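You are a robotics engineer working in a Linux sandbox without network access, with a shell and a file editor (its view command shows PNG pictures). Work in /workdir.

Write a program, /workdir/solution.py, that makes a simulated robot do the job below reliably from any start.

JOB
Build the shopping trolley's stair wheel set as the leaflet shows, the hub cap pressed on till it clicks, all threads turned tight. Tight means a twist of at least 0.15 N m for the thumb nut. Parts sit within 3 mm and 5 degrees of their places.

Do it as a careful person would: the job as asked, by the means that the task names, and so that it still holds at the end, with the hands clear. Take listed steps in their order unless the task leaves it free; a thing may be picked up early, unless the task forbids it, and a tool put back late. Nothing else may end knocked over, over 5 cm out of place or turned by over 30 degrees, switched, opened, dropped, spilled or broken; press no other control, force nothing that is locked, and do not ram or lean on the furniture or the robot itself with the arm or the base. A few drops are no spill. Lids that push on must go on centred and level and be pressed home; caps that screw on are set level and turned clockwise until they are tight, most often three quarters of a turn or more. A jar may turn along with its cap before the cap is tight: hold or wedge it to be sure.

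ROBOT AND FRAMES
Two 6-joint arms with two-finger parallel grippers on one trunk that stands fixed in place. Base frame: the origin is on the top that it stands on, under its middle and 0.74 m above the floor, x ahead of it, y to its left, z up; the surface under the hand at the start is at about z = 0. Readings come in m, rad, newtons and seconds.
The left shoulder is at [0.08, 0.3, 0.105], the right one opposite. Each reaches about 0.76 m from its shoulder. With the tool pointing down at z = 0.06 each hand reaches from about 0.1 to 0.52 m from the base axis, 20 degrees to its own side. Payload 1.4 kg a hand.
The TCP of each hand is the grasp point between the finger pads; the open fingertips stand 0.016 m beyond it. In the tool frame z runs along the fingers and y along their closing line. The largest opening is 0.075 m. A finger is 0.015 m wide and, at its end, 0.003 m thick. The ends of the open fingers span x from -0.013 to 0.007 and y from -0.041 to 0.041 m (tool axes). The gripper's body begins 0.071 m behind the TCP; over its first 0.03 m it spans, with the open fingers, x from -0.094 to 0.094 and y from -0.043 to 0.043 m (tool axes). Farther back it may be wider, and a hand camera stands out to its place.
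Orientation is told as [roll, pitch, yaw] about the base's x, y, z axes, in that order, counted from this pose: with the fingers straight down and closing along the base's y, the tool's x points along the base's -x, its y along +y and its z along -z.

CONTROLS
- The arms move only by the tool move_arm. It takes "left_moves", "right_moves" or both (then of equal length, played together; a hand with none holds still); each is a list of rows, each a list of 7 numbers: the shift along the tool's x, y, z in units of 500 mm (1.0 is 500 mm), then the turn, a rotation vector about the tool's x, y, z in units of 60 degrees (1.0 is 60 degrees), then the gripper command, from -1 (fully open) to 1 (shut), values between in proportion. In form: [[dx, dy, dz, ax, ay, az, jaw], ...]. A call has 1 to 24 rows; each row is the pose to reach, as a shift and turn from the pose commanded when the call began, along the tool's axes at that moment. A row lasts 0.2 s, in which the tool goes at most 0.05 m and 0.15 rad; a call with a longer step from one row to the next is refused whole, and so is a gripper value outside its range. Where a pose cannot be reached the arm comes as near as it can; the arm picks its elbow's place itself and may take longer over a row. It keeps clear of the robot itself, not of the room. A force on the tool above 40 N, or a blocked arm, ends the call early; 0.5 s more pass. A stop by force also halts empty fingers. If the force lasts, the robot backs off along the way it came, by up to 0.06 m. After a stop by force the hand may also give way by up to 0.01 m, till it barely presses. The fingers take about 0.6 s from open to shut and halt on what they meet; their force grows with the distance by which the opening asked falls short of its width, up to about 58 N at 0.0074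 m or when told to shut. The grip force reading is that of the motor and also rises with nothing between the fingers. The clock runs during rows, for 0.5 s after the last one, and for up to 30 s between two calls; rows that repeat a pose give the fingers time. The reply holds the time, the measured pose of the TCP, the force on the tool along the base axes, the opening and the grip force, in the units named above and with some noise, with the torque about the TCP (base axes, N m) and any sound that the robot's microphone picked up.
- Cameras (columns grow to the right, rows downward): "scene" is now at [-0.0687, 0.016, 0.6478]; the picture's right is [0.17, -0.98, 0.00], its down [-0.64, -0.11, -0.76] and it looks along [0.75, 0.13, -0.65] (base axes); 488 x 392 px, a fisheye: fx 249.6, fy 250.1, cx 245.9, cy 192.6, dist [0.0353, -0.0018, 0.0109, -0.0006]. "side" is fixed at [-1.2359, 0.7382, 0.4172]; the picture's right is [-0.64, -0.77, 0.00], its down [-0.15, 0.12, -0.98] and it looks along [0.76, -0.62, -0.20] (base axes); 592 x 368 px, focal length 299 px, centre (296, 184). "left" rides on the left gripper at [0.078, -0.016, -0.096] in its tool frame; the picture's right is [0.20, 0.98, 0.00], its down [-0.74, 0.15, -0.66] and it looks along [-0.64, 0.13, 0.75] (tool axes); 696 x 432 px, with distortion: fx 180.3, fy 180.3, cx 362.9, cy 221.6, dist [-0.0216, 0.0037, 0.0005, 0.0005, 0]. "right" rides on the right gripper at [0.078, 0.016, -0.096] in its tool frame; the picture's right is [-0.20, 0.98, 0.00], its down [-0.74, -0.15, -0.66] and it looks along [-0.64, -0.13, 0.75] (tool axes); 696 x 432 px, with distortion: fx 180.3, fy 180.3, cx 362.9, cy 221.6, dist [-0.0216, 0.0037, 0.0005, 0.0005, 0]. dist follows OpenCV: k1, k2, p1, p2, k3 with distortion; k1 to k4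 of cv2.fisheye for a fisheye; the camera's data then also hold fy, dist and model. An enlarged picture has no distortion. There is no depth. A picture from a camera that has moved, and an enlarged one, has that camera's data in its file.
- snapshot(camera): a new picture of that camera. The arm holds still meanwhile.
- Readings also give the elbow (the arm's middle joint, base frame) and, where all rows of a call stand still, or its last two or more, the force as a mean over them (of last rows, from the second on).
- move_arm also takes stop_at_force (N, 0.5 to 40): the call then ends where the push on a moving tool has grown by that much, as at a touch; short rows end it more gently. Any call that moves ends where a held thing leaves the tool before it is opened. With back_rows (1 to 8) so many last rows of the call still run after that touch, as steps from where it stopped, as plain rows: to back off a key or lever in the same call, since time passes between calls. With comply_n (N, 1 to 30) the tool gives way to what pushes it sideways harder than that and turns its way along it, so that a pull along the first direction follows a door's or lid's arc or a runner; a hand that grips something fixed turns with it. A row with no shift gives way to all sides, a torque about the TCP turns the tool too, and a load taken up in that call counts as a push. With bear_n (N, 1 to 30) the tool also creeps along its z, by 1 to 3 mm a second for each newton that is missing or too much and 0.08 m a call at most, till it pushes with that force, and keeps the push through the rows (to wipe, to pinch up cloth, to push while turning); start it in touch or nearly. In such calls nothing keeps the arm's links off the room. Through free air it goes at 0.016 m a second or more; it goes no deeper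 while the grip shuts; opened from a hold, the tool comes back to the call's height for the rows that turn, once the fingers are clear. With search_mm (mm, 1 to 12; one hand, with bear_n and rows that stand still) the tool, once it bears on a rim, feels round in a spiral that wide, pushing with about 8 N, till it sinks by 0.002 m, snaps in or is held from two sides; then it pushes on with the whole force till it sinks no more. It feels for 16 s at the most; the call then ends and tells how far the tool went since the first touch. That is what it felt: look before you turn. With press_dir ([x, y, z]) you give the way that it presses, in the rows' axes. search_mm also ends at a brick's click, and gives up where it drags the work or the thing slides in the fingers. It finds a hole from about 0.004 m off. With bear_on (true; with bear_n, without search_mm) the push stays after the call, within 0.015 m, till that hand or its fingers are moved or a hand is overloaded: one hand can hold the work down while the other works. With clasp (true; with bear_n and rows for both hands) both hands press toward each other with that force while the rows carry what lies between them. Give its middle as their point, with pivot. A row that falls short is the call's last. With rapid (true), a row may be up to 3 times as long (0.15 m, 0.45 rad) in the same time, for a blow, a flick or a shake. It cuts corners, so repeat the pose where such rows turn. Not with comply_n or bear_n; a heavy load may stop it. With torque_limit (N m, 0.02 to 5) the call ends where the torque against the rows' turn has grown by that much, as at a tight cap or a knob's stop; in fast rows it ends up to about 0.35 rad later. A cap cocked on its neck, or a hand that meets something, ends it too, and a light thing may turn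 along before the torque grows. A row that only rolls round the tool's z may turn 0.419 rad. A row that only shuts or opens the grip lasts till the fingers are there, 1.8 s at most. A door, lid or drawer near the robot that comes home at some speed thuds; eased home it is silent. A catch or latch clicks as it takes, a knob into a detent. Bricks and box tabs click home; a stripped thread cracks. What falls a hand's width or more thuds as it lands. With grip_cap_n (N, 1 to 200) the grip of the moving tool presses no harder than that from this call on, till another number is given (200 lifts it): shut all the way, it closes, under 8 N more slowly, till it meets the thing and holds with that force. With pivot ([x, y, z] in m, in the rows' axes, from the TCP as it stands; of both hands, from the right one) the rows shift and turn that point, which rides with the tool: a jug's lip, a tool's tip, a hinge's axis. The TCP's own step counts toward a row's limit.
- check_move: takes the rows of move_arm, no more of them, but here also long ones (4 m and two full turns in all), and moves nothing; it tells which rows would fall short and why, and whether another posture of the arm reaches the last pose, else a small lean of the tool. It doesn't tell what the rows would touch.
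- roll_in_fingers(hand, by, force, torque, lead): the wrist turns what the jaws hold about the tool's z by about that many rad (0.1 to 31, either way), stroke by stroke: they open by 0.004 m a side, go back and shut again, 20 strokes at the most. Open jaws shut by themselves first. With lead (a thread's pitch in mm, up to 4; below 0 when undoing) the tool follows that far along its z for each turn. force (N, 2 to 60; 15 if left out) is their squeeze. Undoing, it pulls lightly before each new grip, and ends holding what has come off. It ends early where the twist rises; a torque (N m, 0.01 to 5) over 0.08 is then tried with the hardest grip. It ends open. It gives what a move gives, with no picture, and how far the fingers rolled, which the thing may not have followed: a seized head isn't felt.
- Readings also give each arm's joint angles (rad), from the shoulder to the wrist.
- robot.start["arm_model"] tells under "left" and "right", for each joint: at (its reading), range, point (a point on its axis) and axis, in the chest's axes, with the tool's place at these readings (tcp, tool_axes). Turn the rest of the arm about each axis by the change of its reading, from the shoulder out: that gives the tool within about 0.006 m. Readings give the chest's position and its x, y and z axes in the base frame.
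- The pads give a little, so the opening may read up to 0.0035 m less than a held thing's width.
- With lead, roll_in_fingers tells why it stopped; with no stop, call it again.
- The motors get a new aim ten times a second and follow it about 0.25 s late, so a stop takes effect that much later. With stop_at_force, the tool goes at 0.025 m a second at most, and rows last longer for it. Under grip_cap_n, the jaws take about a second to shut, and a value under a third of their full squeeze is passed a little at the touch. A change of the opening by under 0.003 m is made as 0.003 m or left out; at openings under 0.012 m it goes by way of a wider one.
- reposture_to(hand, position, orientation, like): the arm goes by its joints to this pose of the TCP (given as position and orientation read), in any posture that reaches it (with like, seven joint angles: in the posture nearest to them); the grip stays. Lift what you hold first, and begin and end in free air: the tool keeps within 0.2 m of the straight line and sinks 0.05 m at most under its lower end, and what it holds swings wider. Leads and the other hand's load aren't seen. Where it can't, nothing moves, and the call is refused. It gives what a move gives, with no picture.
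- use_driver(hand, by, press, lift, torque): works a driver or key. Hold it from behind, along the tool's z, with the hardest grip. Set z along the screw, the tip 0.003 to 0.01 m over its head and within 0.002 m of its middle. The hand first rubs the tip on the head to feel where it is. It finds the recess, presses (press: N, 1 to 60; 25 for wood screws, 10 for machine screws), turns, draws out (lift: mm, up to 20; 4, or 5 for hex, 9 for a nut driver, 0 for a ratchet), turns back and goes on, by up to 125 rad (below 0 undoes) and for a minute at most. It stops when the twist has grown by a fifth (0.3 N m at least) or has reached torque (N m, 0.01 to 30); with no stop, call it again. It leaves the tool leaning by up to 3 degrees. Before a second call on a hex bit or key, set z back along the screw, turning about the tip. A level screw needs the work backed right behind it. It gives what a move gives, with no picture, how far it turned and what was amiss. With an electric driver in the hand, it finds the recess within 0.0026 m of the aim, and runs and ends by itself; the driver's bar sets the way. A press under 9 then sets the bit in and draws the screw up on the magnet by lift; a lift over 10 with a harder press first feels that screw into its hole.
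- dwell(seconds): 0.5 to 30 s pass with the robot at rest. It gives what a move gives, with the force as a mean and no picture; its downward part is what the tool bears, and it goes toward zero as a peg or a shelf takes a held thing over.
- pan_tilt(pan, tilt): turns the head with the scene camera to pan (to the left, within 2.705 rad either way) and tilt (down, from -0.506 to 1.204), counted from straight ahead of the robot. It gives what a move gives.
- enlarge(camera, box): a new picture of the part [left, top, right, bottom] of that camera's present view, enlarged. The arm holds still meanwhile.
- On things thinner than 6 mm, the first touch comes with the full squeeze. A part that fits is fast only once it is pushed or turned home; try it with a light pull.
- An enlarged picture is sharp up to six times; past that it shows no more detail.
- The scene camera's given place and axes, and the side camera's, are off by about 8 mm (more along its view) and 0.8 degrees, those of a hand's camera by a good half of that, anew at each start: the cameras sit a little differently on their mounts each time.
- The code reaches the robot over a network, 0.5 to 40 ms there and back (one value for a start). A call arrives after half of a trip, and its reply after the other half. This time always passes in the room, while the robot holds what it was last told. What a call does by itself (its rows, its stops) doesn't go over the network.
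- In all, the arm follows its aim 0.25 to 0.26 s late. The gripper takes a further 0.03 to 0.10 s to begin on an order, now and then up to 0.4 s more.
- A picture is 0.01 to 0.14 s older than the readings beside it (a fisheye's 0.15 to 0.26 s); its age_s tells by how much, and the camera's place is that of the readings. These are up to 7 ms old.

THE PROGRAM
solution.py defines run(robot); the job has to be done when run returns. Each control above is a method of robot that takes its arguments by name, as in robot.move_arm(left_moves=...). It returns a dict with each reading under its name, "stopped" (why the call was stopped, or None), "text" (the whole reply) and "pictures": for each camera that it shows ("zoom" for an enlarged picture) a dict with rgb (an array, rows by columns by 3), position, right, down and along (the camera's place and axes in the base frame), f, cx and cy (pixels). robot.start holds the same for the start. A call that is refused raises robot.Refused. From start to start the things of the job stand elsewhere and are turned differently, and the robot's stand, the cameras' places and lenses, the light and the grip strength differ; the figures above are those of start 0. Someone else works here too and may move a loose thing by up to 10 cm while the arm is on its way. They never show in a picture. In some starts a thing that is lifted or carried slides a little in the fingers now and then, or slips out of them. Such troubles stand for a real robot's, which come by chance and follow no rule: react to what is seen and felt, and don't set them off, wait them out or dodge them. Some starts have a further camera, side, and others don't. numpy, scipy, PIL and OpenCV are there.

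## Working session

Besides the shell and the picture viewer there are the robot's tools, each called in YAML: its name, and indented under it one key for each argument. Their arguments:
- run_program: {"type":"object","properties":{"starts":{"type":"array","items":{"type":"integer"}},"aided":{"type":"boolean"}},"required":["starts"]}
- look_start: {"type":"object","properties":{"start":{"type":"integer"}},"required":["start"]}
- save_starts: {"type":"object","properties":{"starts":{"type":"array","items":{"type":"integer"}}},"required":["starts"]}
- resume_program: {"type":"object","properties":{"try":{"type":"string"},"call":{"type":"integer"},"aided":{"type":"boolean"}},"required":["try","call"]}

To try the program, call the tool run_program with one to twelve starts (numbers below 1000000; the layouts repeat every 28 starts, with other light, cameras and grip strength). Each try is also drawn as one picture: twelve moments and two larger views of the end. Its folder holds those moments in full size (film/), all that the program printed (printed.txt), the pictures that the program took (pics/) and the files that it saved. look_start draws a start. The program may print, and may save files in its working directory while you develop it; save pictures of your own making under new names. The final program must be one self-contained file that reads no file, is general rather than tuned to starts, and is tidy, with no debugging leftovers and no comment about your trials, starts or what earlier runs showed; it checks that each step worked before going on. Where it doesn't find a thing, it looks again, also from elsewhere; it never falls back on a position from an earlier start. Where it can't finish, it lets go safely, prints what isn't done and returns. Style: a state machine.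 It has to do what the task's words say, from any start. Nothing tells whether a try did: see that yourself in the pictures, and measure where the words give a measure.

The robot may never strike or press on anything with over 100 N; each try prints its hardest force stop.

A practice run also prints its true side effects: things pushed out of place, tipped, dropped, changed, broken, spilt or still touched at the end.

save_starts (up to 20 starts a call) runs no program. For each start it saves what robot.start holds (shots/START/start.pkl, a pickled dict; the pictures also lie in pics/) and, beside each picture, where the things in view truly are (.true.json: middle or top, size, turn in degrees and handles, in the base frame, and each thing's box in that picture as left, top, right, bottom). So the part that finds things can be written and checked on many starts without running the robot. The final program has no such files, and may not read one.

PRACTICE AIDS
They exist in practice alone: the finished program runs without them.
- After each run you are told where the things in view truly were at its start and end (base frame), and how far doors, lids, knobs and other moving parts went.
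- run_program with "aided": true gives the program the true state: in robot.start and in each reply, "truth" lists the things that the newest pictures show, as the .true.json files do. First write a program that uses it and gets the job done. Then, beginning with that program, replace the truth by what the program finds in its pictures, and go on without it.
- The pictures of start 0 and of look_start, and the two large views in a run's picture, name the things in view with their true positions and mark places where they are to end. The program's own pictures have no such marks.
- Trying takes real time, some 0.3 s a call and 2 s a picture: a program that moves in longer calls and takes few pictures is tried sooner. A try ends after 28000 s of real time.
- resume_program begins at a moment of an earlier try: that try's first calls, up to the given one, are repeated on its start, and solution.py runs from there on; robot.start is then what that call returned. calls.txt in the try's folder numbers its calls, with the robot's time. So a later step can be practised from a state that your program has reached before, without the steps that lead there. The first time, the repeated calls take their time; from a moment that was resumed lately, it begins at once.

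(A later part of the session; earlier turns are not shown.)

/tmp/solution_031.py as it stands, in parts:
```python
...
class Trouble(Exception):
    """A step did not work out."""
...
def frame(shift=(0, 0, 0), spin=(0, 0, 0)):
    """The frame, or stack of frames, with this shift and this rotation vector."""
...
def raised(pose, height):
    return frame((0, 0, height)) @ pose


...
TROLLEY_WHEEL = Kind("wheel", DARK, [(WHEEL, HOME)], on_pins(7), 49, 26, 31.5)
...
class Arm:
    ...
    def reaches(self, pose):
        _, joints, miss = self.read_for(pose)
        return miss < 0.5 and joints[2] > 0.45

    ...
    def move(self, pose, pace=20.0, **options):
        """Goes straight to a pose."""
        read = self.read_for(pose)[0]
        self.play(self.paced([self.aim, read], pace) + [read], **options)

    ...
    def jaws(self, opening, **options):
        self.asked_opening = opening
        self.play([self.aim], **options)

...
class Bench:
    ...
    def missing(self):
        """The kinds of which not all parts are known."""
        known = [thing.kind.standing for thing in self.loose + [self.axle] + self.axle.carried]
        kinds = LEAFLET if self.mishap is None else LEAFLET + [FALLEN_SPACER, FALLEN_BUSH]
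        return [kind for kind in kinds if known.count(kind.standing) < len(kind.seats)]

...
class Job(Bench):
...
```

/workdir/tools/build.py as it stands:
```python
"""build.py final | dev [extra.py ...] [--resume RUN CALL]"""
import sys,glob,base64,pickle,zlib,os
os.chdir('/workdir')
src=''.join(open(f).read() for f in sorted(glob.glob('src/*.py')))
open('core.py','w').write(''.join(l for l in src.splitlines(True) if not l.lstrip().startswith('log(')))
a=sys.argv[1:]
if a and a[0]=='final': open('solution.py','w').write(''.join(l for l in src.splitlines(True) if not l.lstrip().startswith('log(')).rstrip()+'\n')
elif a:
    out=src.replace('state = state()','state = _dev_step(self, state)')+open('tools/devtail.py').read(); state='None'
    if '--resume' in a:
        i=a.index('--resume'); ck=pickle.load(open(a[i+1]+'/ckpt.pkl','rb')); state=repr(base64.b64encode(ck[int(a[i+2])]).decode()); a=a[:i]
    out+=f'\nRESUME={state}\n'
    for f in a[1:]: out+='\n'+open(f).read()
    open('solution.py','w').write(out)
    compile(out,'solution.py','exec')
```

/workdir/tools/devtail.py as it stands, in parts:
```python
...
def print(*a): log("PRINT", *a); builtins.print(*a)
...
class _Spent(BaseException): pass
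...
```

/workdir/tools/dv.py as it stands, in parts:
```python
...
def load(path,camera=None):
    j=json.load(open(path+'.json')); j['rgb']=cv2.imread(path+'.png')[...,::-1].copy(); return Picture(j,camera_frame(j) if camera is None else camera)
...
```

View /workdir/view/ev1000.png

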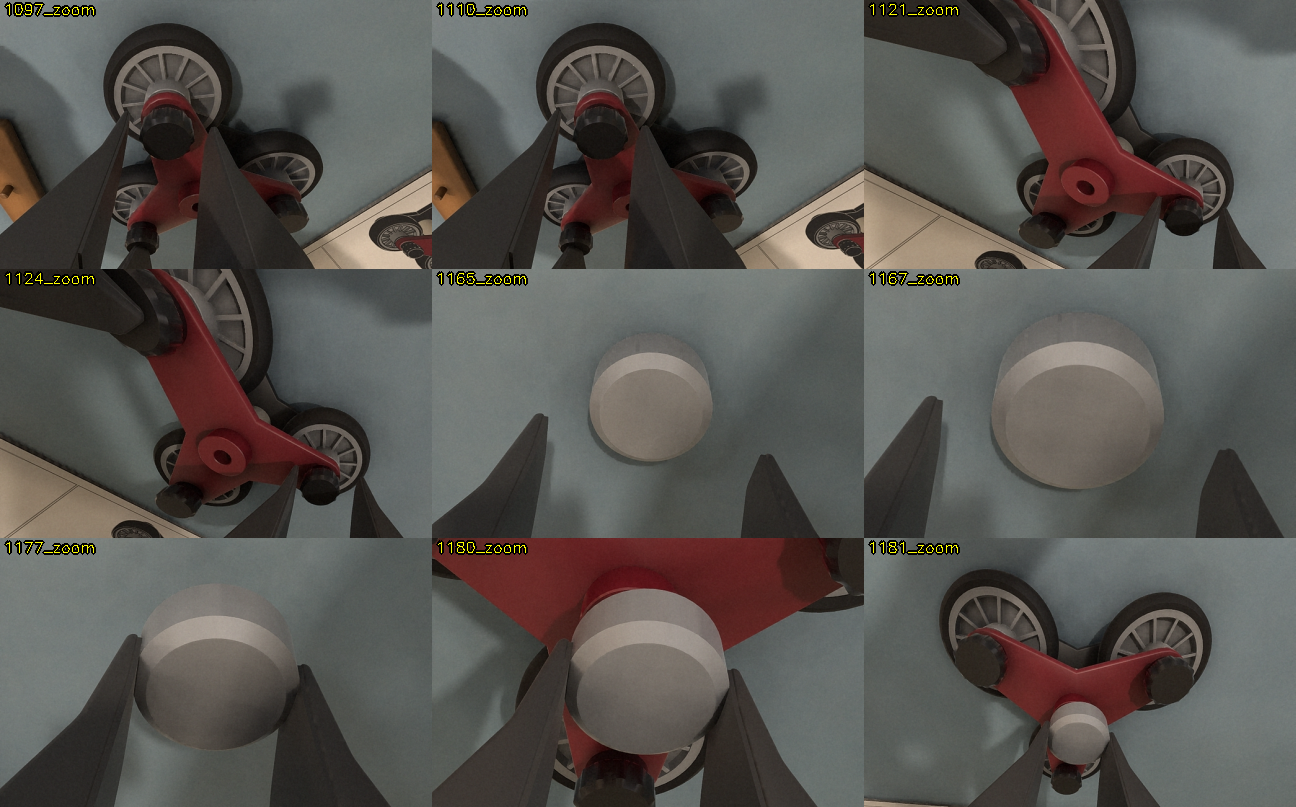

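```bash
cd /workdir && cat > /tmp/ev.py <<'EOF'
import glob,re,sys,json,numpy as np
def pics(run):
    P=sorted(glob.glob(f'runs/{run}/pics/*_zoom.png'),key=lambda p:int(re.findall(r'(\d+)_zoom',p)[0]))
    L=[l.split() for l in open(f'runs/{run}/calls.txt')]
    E=[int(l[0]) for l in L if l[3]=='enlarge']
    return dict(zip(E,P)),L
if __name__=='__main__':
    for run in sys.argv[1:]:
        m,L=pics(run); E=sorted(m)
        # search = two enlarges in a row at cruise height after the survey
        for a,b in zip(E,E[1:]):
            if b==a+1 and a>100:
                j=json.load(open(m[a].replace('.png','.json')))
                k=json.load(open(m[b].replace('.png','.json')))
                if j['position'][2]>0.2 and j['f']<900 and k['f']<900 and abs(j['f']-k['f'])>1: print(run,a,L[a-1][1],np.round(j['position'],2),round(j['f']),round(k['f']))
EOF
python3 /tmp/ev.py 031_start1000 031_start1007 | head -30; grep -h -B3 "left the tool" runs/02[4579]*/dev.txt runs/030*/dev.txt 2>/dev/null | grep -c "left the tool"; for f in runs/02[4579]*/dev.txt runs/030*/dev.txt; do grep -q "left the tool" $f && echo $f $(grep -B12 -m1 "left the tool" $f | grep -o "spacer tube\|brass bush\|wheel\|outer plate\|thumb nut\|hub cap" | tail -1); done; ls -d runs/02[4579]* runs/030* | wc -l
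```

```text
031_start1000 108 138.0 [0.2  0.28 0.21] 826 454
031_start1000 199 214.4 [0.15 0.23 0.22] 429 439
031_start1000 302 306.9 [0.25 0.27 0.21] 519 386
031_start1000 368 370.8 [0.18 0.31 0.21] 512 412
031_start1000 437 437.7 [0.17 0.25 0.21] 519 438
031_start1007 220 247.8 [0.13 0.16 0.22] 380 553
031_start1007 318 340.6 [0.24 0.29 0.22] 596 402
031_start1007 383 405.2 [0.16 0.32 0.22] 590 482
031_start1007 450 474.1 [0.16 0.26 0.22] 602 462
30
runs/024_start56/dev.txt brass bush
runs/024_start68/dev.txt thumb nut
runs/024_start81/dev.txt wheel
runs/025_start81/dev.txt thumb nut
runs/027_start60/dev.txt outer plate
runs/027_start61/dev.txt brass bush
runs/027_start63/dev.txt outer plate
runs/029_start107/dev.txt wheel
runs/029_start85/dev.txt thumb nut
runs/029_start98/dev.txt wheel
runs/030_start94/dev.txt brass bush
52
```

```bash
cd /workdir && for f in runs/02[4579]*/dev.txt runs/030*/dev.txt; do if grep -q "left the tool" $f; then echo "== $f"; grep -B4 -m1 "left the tool" $f | cut -c1-150 | tail -4; fi; done | head -70; python3 - <<'EOF'
import sys; sys.path.insert(0,'/tmp')
from ev import pics
m,L=pics('031_start1000'); print([ (c,L[c-1][1]) for c in sorted(m) if 180<c<215])
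m,L=pics('031_start1007'); print([ (c,L[c-1][1]) for c in sorted(m) if 190<c<235])
EOF
```

```text
== runs/024_start56/dev.txt
[170 208s] held [   1.12    0.02   39.56  -90.55 -155.16    0.55]
[170 208s] STATE bring brass bush
[171 208s]   check: left hand would fall short: row 3, 4 (row 3: the arm would meet the robot's body; short by 0.008 m and 0.0 rad; no clear posture r
[173 209s]     move_arm 18  [177.5 165.2 128.4] F [0.3, -1.1, 2.0] M [-0.02, 0.06, -0.04] w 0.4 0.1 stopped in row 5 (left hand): the held thing left 
== runs/024_start68/dev.txt
[782 861s]     move_arm 14 {'rapid': True} [360.7 312.2  76.7] F [0.4, 0.4, 0.2] M [-0.01, -0.04, -0.01] w 40.3 0.0  
[783 862s]     move_arm 2  [361.1 312.6  79.1] F [-0.2, 0.4, -0.3] M [-0.01, -0.01, -0.01] w 40.3 0.1  
[784 864s]     move_arm 1 {'grip_cap_n': 15} [360.8 313.1  79.2] F [-0.3, 0.3, 0.2] M [0.0, 0.01, -0.03] w 25.3 14.7  
[785 868s]     move_arm 14 {'rapid': True} [356.4 293.3  74. ] F [-3.4, 0.3, -1.8] M [-0.03, -0.02, -0.01] w 0.0 6.6 stopped in row 13 (left hand): th
== runs/024_start81/dev.txt
[326 337s]   fit 150 fit_held<<genexpr> match 0.92 n 147 step [-0.06 -0.01  0.07 -0.05 -0.04  0.  ] sd [0.12 0.06 0.18 0.25 0.23 0.01]
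[326 337s] held [   0.3     0.08   46.28   73.24 -164.25    0.19]
[326 337s] STATE bring wheel
[328 339s]     move_arm 18  [238.1 467.4 127.8] F [2.7, 2.7, 1.2] M [0.01, -0.01, -0.04] w 0.0 0.1 stopped in row 4 (left hand): the held thing left t
== runs/025_start81/dev.txt
[1023 1226s]     move_arm 14 {'rapid': True} [269.4 215.7  77.4] F [0.4, -0.8, 0.6] M [-0.04, -0.01, -0.01] w 39.7 0.0  
[1024 1227s]     move_arm 2  [267.1 216.3  77.6] F [0.3, -1.1, 0.4] M [-0.01, -0.02, -0.03] w 39.7 0.1  
[1025 1228s]     move_arm 1 {'grip_cap_n': 30} [266.4 216.1  76.8] F [-0.4, 0.3, -0.4] M [-0.07, -0.14, 0.02] w 24.9 28.6  
[1026 1232s]     move_arm 14 {'rapid': True} [276.7 236.1  86.3] F [0.0, -0.5, 0.4] M [0.06, -0.03, 0.02] w 0.0 39.0 stopped in row 14 (left hand): th
== runs/027_start60/dev.txt
[458 485s]     move_arm 2  [346.6 136.8  25. ] F [5.3, -3.1, -0.8] M [-0.01, 0.06, -0.05] w 43.7 0.0  
[459 486s]     move_arm 2  [344.2 136.6  23.5] F [1.6, -0.1, -0.1] M [0.0, 0.03, -0.03] w 43.7 0.0  
[460 487s]     move_arm 1 {'grip_cap_n': 50} [344.5 137.9  23.5] F [-4.1, 1.7, 0.5] M [-0.07, -0.04, 0.05] w 24.6 46.2  
[461 490s]     move_arm 9  [342.8 137.7  56.6] F [0.6, -0.5, 0.2] M [0.0, 0.02, -0.03] w 0.0 45.4 stopped in row 9 (left hand): the held thing left th
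== runs/027_start61/dev.txt
[236 266s] held [   0.89    0.05   40.66  -60.41 -169.25    0.23] moved [ 0.6   0.05 -0.05]
[236 266s] STATE bring brass bush
[237 266s]   check: left hand would fall short: row 4 (row 4: the arm would meet the robot's body; short by 0.007 m and 0.0 rad; no clear posture reac
[239 268s]     move_arm 19  [275.1 161.6 131.4] F [0.2, 0.0, -0.2] M [0.03, 0.0, -0.02] w 0.0 41.5 stopped in row 5 (left hand): the held thing left t
== runs/027_start63/dev.txt
[423 445s]   fit 145 sight_held<grasp match 0.91 n 201 step [ 0.2  -0.05 -0.36 -0.04  0.08 -0.04] sd [0.07 0.07 0.12 0.17 0.22 0.08]
[423 445s] held [   0.75   -0.05   23.31  -55.2  -171.04   -0.11] moved [ 0.22 -0.05 -0.36]
[423 445s] STATE bring outer plate
[425 447s]     move_arm 16  [354.  107.8 121.1] F [-0.9, 0.7, -2.7] M [-0.01, -0.06, 0.05] w 0.0 38.4 stopped in row 4 (left hand): the held thing lef
== runs/029_start107/dev.txt
[348 378s]     move_arm 2  [257.3 630.1  52.7] F [-0.7, 0.5, 0.2] M [-0.04, 0.03, -0.01] w 44.3 0.1  
[349 379s]     move_arm 2  [256.9 630.1  51.1] F [2.1, 4.5, 1.9] M [-0.05, 0.04, 0.0] w 44.3 0.1  
[350 380s]     move_arm 1 {'grip_cap_n': 50} [257.  629.7  50.5] F [-3.4, -6.2, -0.6] M [0.07, -0.06, 0.01] w 25.0 53.9  
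[351 383s]     move_arm 9  [257.1 628.7  81.3] F [-0.6, -0.3, -0.7] M [0.05, -0.05, 0.02] w 0.0 42.3 stopped in row 9 (left hand): the held thing left
== runs/029_start85/dev.txt
[1017 1100s] STATE wind thumb nut
[1018 1102s]     move_arm 6 {'rapid': True} [441.  275.6  80.7] F [-0.5, 0.3, 0.6] M [-0.02, 0.01, 0.06] w 40.8 0.1  
[1019 1103s]     move_arm 1 {'grip_cap_n': 30} [441.4 274.4  79.8] F [-3.4, -0.4, 0.1] M [-0.02, -0.09, 0.04] w 25.2 28.7  
[1020 1106s]     move_arm 14 {'rapid': True} [453.8 271.5  74.2] F [0.2, -0.7, -0.8] M [-0.02, -0.06, -0.02] w 0.0 38.1 stopped in row 10 (left hand):
== runs/029_start98/dev.txt
[371 398s]   fit 132 sight_held<grasp match 0.93 n 144 step [ 0.38 -0.09  0.31 -0.23  0.21 -0.  ] sd [0.12 0.06 0.2  0.26 0.24 0.01]
[371 398s] held [   1.34    0.06   47.63   57.7  -170.27    0.44] moved [0.52 0.06 0.3 ]
[371 398s] STATE bring wheel
[373 400s]     move_arm 18  [376.  467.9 139.9] F [-2.5, -0.7, -1.4] M [0.05, 0.02, 0.04] w 0.0 45.9 stopped in row 6 (left hand): the held thing left
== runs/030_start94/dev.txt
[245 275s]     move_arm 2  [113.7 128.7  56.6] F [0.6, -0.5, 0.4] M [0.0, 0.0, 0.0] w 31.6 0.0  
[246 276s]     move_arm 2  [113.9 128.3  56.4] F [-1.0, 0.1, 0.4] M [0.01, -0.04, 0.05] w 31.6 0.0  
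[247 277s]     move_arm 1 {'grip_cap_n': 50} [114.5 127.5  55.6] F [-1.8, -0.3, -0.3] M [-0.02, -0.01, 0.12] w 12.9 50.7  
[248 279s]     move_arm 9  [114.3 130.1  83.4] F [0.1, -0.5, -2.1] M [-0.05, -0.02, 0.02] w 0.0 39.2 stopped in row 7 (left hand): the held thing left
[(183, '199.1'), (190, '206.7'), (199, '214.4'), (200, '214.5'), (203, '217.1'), (204, '217.3'), (210, '220.1'), (212, '221.2')]
[(198, '224.0'), (201, '228.3'), (205, '231.3'), (220, '247.8'), (221, '247.8'), (224, '250.3'), (225, '250.5'), (229, '252.7'), (231, '253.9')]
```

```bash
cd /workdir && python3 - <<'EOF'
import sys; sys.path.insert(0,'/tmp')
from ev import pics
m,L=pics('031_start1000'); a=[m[c] for c in sorted(m) if 175<c<215]
print([(c) for c in sorted(m) if 100<c<330])
m2,L=pics('031_start1007'); print([(c) for c in sorted(m2) if 100<c<330])
EOF
python3 - <<'EOF'
import sys,cv2,numpy as np; sys.path.insert(0,'/tmp')
from ev import pics
for run in ('031_start1000','031_start1007'):
    m,L=pics(run); cs=[c for c in sorted(m) if 100<c<470]
    ims=[]
    for c in cs:
        im=cv2.resize(cv2.imread(m[c]),(116,72),interpolation=cv2.INTER_AREA); cv2.putText(im,str(c),(1,10),0,0.35,(0,255,255),1); ims.append(im)
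    while len(ims)%12: ims.append(ims[0]*0)
    cv2.imwrite(f'view/strip_{run}.png',np.vstack([np.hstack(ims[i:i+12]) for i in range(0,len(ims),12)]))
EOF
```

```text
[105, 108, 109, 111, 113, 115, 117, 119, 120, 132, 138, 141, 146, 149, 150, 152, 154, 156, 157, 176, 180, 183, 190, 199, 200, 203, 204, 210, 212, 217, 220, 221, 223, 225, 226, 244, 248, 250, 255, 258, 259, 261, 263, 265, 266, 284, 287, 290, 299, 302, 303, 305, 307, 309, 311, 312]
[101, 106, 109, 116, 119, 122, 128, 131, 132, 134, 136, 138, 140, 142, 143, 155, 158, 161, 169, 172, 173, 175, 177, 179, 180, 198, 201, 205, 220, 221, 224, 225, 229, 231, 237, 240, 241, 243, 245, 247, 248, 266, 269, 272, 277, 280, 281, 283, 285, 286, 304, 307, 310, 315, 318, 319, 321, 323, 325, 327, 328]
```

View /workdir/view/strip_031_start1000.png

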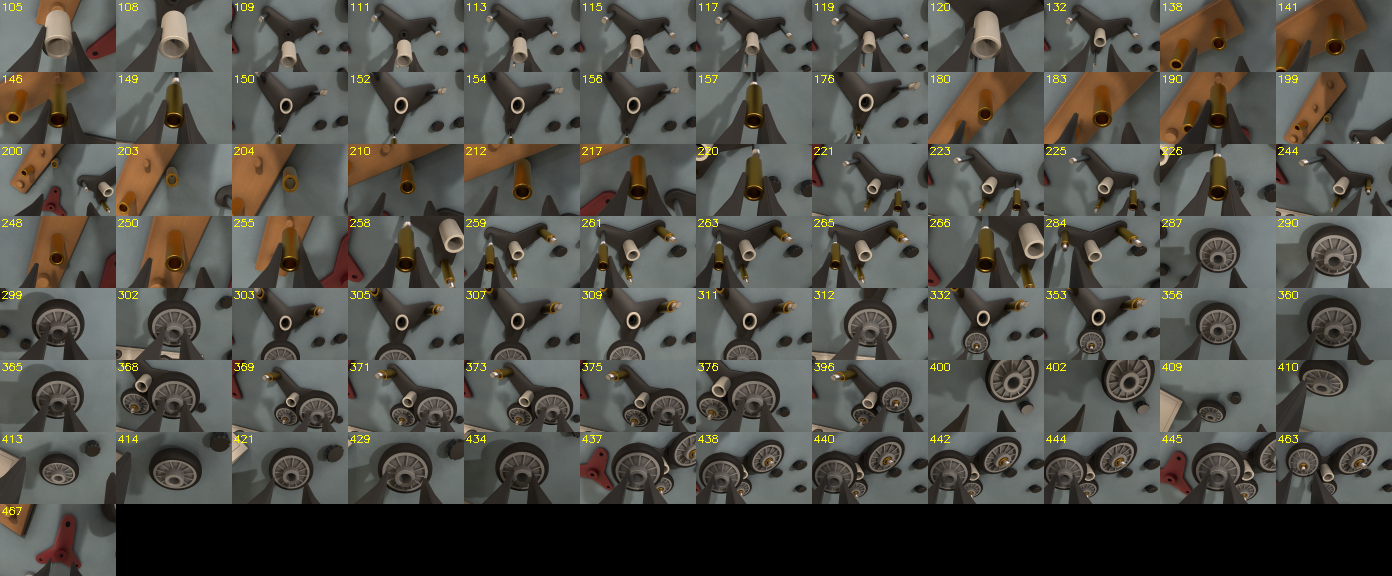

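View /workdir/view/strip_031_start1007.png

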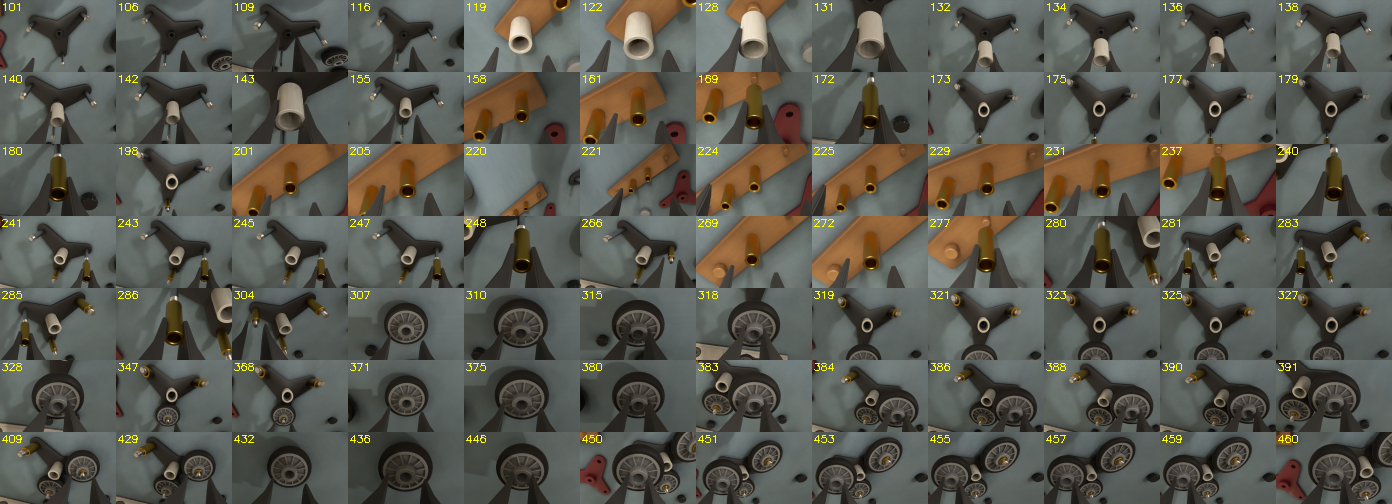

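```bash
cd /workdir && cat tools/x_drop.py && cat tools/devtail.py | head -90 && cat tools/lg.sh
```

```text
# dev only: let tubes fall on purpose, to practise picking them up
_bring = Job.bring; _dropped = []
def bring(self):
    kind = self.part.kind
    rng = np.random.default_rng(int(self.arm.zero[1] * 1e5 + self.axle.pose[0, 3]) + len(_dropped))
    if kind in (SPACER_TUBE, BRASS_BUSH) and _dropped.count(kind) < 1:
        _dropped.append(kind); a = rng.uniform(0, 7); arm = self.arm
        pose = frame(rng.uniform(4, 14) * np.array([np.cos(a), np.sin(a), 0]) + (0, 0, 12)) @ arm.tool @ frame(spin=(rng.choice([-.3, .3]), rng.uniform(-.1, .3), 0))
        arm.move(pose if arm.reaches(pose) else raised(arm.tool, 5), 10.0); arm.jaws(kind.width + 25); arm.jaws(0)
        raise Trouble("DEV DROP")
    return _bring(self)
Job.bring = bring
_choose = Job.choose
def choose(self):
    if self.todo[0][0] is TROLLEY_WHEEL: raise _Spent("stop")
    return _choose(self)
Job.choose = choose
DEV_BUDGET = 800

# ======================= DEV TAIL =======================
import pickle, io, base64, zlib, time, builtins, traceback, sys
np.set_printoptions(precision=2, suppress=True, linewidth=220)
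_LOG = open("dev.txt", "w")
class _D: n = 0; t = 0.0; truth = {}; ck = {}; pics = 0; job = None; save = True; last = None
def log(*a): builtins.print(f"[{_D.n} {_D.t:.0f}s]", *a, file=_LOG, flush=True)
def print(*a): log("PRINT", *a); builtins.print(*a)
def six(p): return offset_of(p) * [1, 1, 1, 1 / DEG, 1 / DEG, 1 / DEG]
class _Spent(BaseException): pass
DEV_BUDGET = 1600; DEV_MINUTES = 100; _T0 = time.time(); _D.used = 0
class _Proxy:
    def __init__(s, robot): s.r = robot; s.start = robot.start; s.Refused = robot.Refused
    def __getattr__(s, name):
        def call(**k):
            _D.used += 1
            if _D.used > DEV_BUDGET or time.time() - _T0 > 60 * DEV_MINUTES: raise _Spent("dev budget spent")
            _D.n += 1
            try: r = getattr(s.r, name)(**k)
            except s.Refused as e: log("REFUSED", name, e); raise
            _D.t = r.get("t", _D.t); _D.last = r
            if r.get("pictures") and "truth" in r: _D.truth = r["truth"]
            if name == "check_move":
                if "every row" not in r["text"]: log("  check:", r["text"][:200].replace("\n", " | "))
            elif "left_position" in r:
                h = k.get("hand") or ("right" if "right_moves" in k else "left")
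                o = {a: b for a, b in k.items() if not a.endswith("_moves")}
                rows = k.get(h + "_moves")
                extra = [l for l in r["text"].split("\n") if l and "joints allow" not in l and not l.startswith(("t:", "left_", "right_", "chest", "head", "truth"))]
                log("   ", name, len(rows) if rows else "", o or "", np.array(r[h + "_position"]) * 1000, "F", r[h + "_wrist_force"], "M", r[h + "_ft_torque"], "w", round(r[h + "_gripper_width"] * 1000, 1), r[h + "_grip_force"], r["stopped"] or "", " | ".join(extra)[:400])
            return r
        return call
def _overlay(p, body, pose, hiders):
    im = np.ascontiguousarray(np.clip(p.rgb[..., ::-1], 0, 255).astype(np.uint8))
    P, Tn = visible_edges(placed(body, pose), p.eye, hiders); ok = p.shows(p.project(P)); P, Tn = P[ok], Tn[ok]
    if len(P):
        uv = p.project(P); sc = p.scale(P.mean(0)); g, w = p.nearest_edges(uv, p.normals(P, Tn), max(2, 0.4 * sc))
        for a, gg, ww in zip(uv, g, w): cv2.circle(im, tuple(np.round(a * 16).astype(int)), 18, (0, 255, 0) if ww > 0.3 and abs(gg) < max(1, 0.2 * sc) else (255, 0, 255), -1, cv2.LINE_AA, 4)
    return im
_fit = fit
_FITS = []
def fit(pictures, body, guess, spread, reach=None, pivot=None, hiders=()):
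    r = _fit(pictures, body, guess, spread, reach, pivot, hiders)
    pv = guess if pivot is None else pivot
    who = sys._getframe(1).f_code.co_name + "<" + sys._getframe(2).f_code.co_name
    if _D.save and hasattr(pictures[0], "read"):
        _D.pics += 1
        log("  fit", _D.pics, who, "match %.2f n %d" % (r.match, r.count), "step", six(inv(pv) @ r.pose @ inv(guess) @ pv), "sd", np.sqrt(np.diag(r.doubt)) * [1, 1, 1, 57, 57, 57])
        cv2.imwrite(f"fit{_D.pics:03d}_c{_D.n}.jpg", _overlay(pictures[0], body, r.pose, hiders), [cv2.IMWRITE_JPEG_QUALITY, 80])
        _FITS.append(dict(k=_D.pics, call=_D.n, who=who, camera=pictures[0].camera, body=body, guess=guess, spread=spread, reach=reach, pivot=pivot, hiders=hiders, pose=r.pose, tool=getattr(pictures[0], "tool", None)))
    return r
class _Pk(pickle.Pickler):
    def persistent_id(s, o):
        if isinstance(o, _Proxy): return "@robot"
        return s.names.get(id(o))
def _dumps(o):
    b = io.BytesIO(); p = _Pk(b); G = globals()
    p.names = {id(v): k for k, v in G.items() if not k.startswith("_") and (isinstance(v, (Kind, Lathe)) or isinstance(v, type) and v.__module__ == Kind.__module__)}
    p.dump(o); return zlib.compress(b.getvalue())
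def _loads(b, robot):
    u = pickle.Unpickler(io.BytesIO(zlib.decompress(b)))
    class U(pickle.Unpickler):
        def persistent_load(s, k): return robot if k == "@robot" else globals()[k]
    return U(io.BytesIO(zlib.decompress(b))).load()
def _dev_step(self, state):
    keep = self.rig.readings
    self.rig.readings = {k: v for k, v in keep.items() if k not in ("pictures", "truth")}
    if state.__name__ not in ("verify", "align", "enter"): _D.ck[_D.n] = _dumps((self, state.__name__, _D.n))
    self.rig.readings = keep
    if state.__name__ == globals().get("STOP_AT"): raise _Spent("stop")
    log("STATE", state.__name__, self.part.kind.name if getattr(self, "part", None) else "")
    return state()
_NAMES = {"axle plate": AXLE_PLATE, "spacer tube": SPACER_TUBE, "brass bush": BRASS_BUSH, "trolley wheel": TROLLEY_WHEEL, "outer plate": OUTER_PLATE, "thumb nut": THUMB_NUT, "hub cap": HUB_CAP}
def truth_things(truth):
    out = []
    for t in truth:
        k = _NAMES.get(t["name"])
        if k:
            c = 1000 * np.array(t["centre"]); yaw = (t["yaw"] + 90) * DEG
            if not k.round: c[:2] -= 15 * np.array([np.cos(yaw), np.sin(yaw)])
            out.append(Thing(k, frame((c[0], c[1], 1000 * t["foot_top_z"][0]), (0, 0, yaw))))
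    return out
def truth_of(job, thing):
    pose = job.axle.pose @ thing.pose if job.axle and thing in job.axle.carried else thing.pose
    same = [t for t in truth_things(_D.truth) if t.kind is thing.kind.standing]
    if not same: return "T?"
    t = min(same, key=lambda t: apart(t.pose, pose)); d = pose[:3, 3] - t.pose[:3, 3]
    return "T(%.0f,%.0f,%.1f|z%.0f y%.0f)" % (*d, t.pose[2, 3], heading(t.pose[:, 0]) / DEG)
def show_truth(*names):
    for t in _D.truth:
#!/bin/bash
# lg.sh RUN FROMCALL TOCALL [grep-v pattern]
awk -v a=$2 -v b=$3 '{n=substr($1,2)+0} /^\[/ && n>=a && n<=b' runs/$1/dev.txt | sed -E 's/ sd \[.*//; s/  +/ /g; s/\[ /[/g; s/ \]/]/g; s/move_arm/mv/' | grep -Ev "${4:-^$}" | cut -c1-${W:-170}
```

```bash
cd /workdir && cat > tools/x_drop1.py <<'EOF'
# dev only: let one tube fall on purpose, to practise picking it up
_bring = Job.bring; _dropped = []
def bring(self):
    kind = self.part.kind
    rng = np.random.default_rng(int(abs(self.arm.zero[1] * 1e5 + self.arm.zero[2] * 1e6)))
    which = rng.choice([0, 1, 2, 2, 3, 3]); done = 12 - len(self.todo)
    if not _dropped and done == which:
        _dropped.append(kind); a = rng.uniform(0, 7); arm = self.arm
        pose = frame(rng.uniform(3, 25) * np.array([np.cos(a), np.sin(a), 0]) + (0, 0, rng.uniform(10, 35))) @ arm.tool @ frame(spin=(rng.choice([-.25, .25]), rng.uniform(-.1, .25), 0))
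        arm.move(pose if arm.reaches(pose) else raised(arm.tool, 5), 10.0); arm.jaws(kind.width + 25); arm.jaws(0)
        raise Trouble("DEV DROP")
    return _bring(self)
Job.bring = bring
_choose = Job.choose
def choose(self):
    if _dropped and not any(t.kind.lies or t.kind.stand and not t.on_peg for t in self.loose) and not self.missing() and self.todo[0][0] is TROLLEY_WHEEL: raise _Spent("stop")
    return _choose(self)
Job.choose = choose
DEV_BUDGET = 700; DEV_MINUTES = 50
EOF
python3 tools/build.py dev tools/x_drop1.py; cp /tmp/solution_031.py tools/solution_031.py
```

```text
(no output)
```

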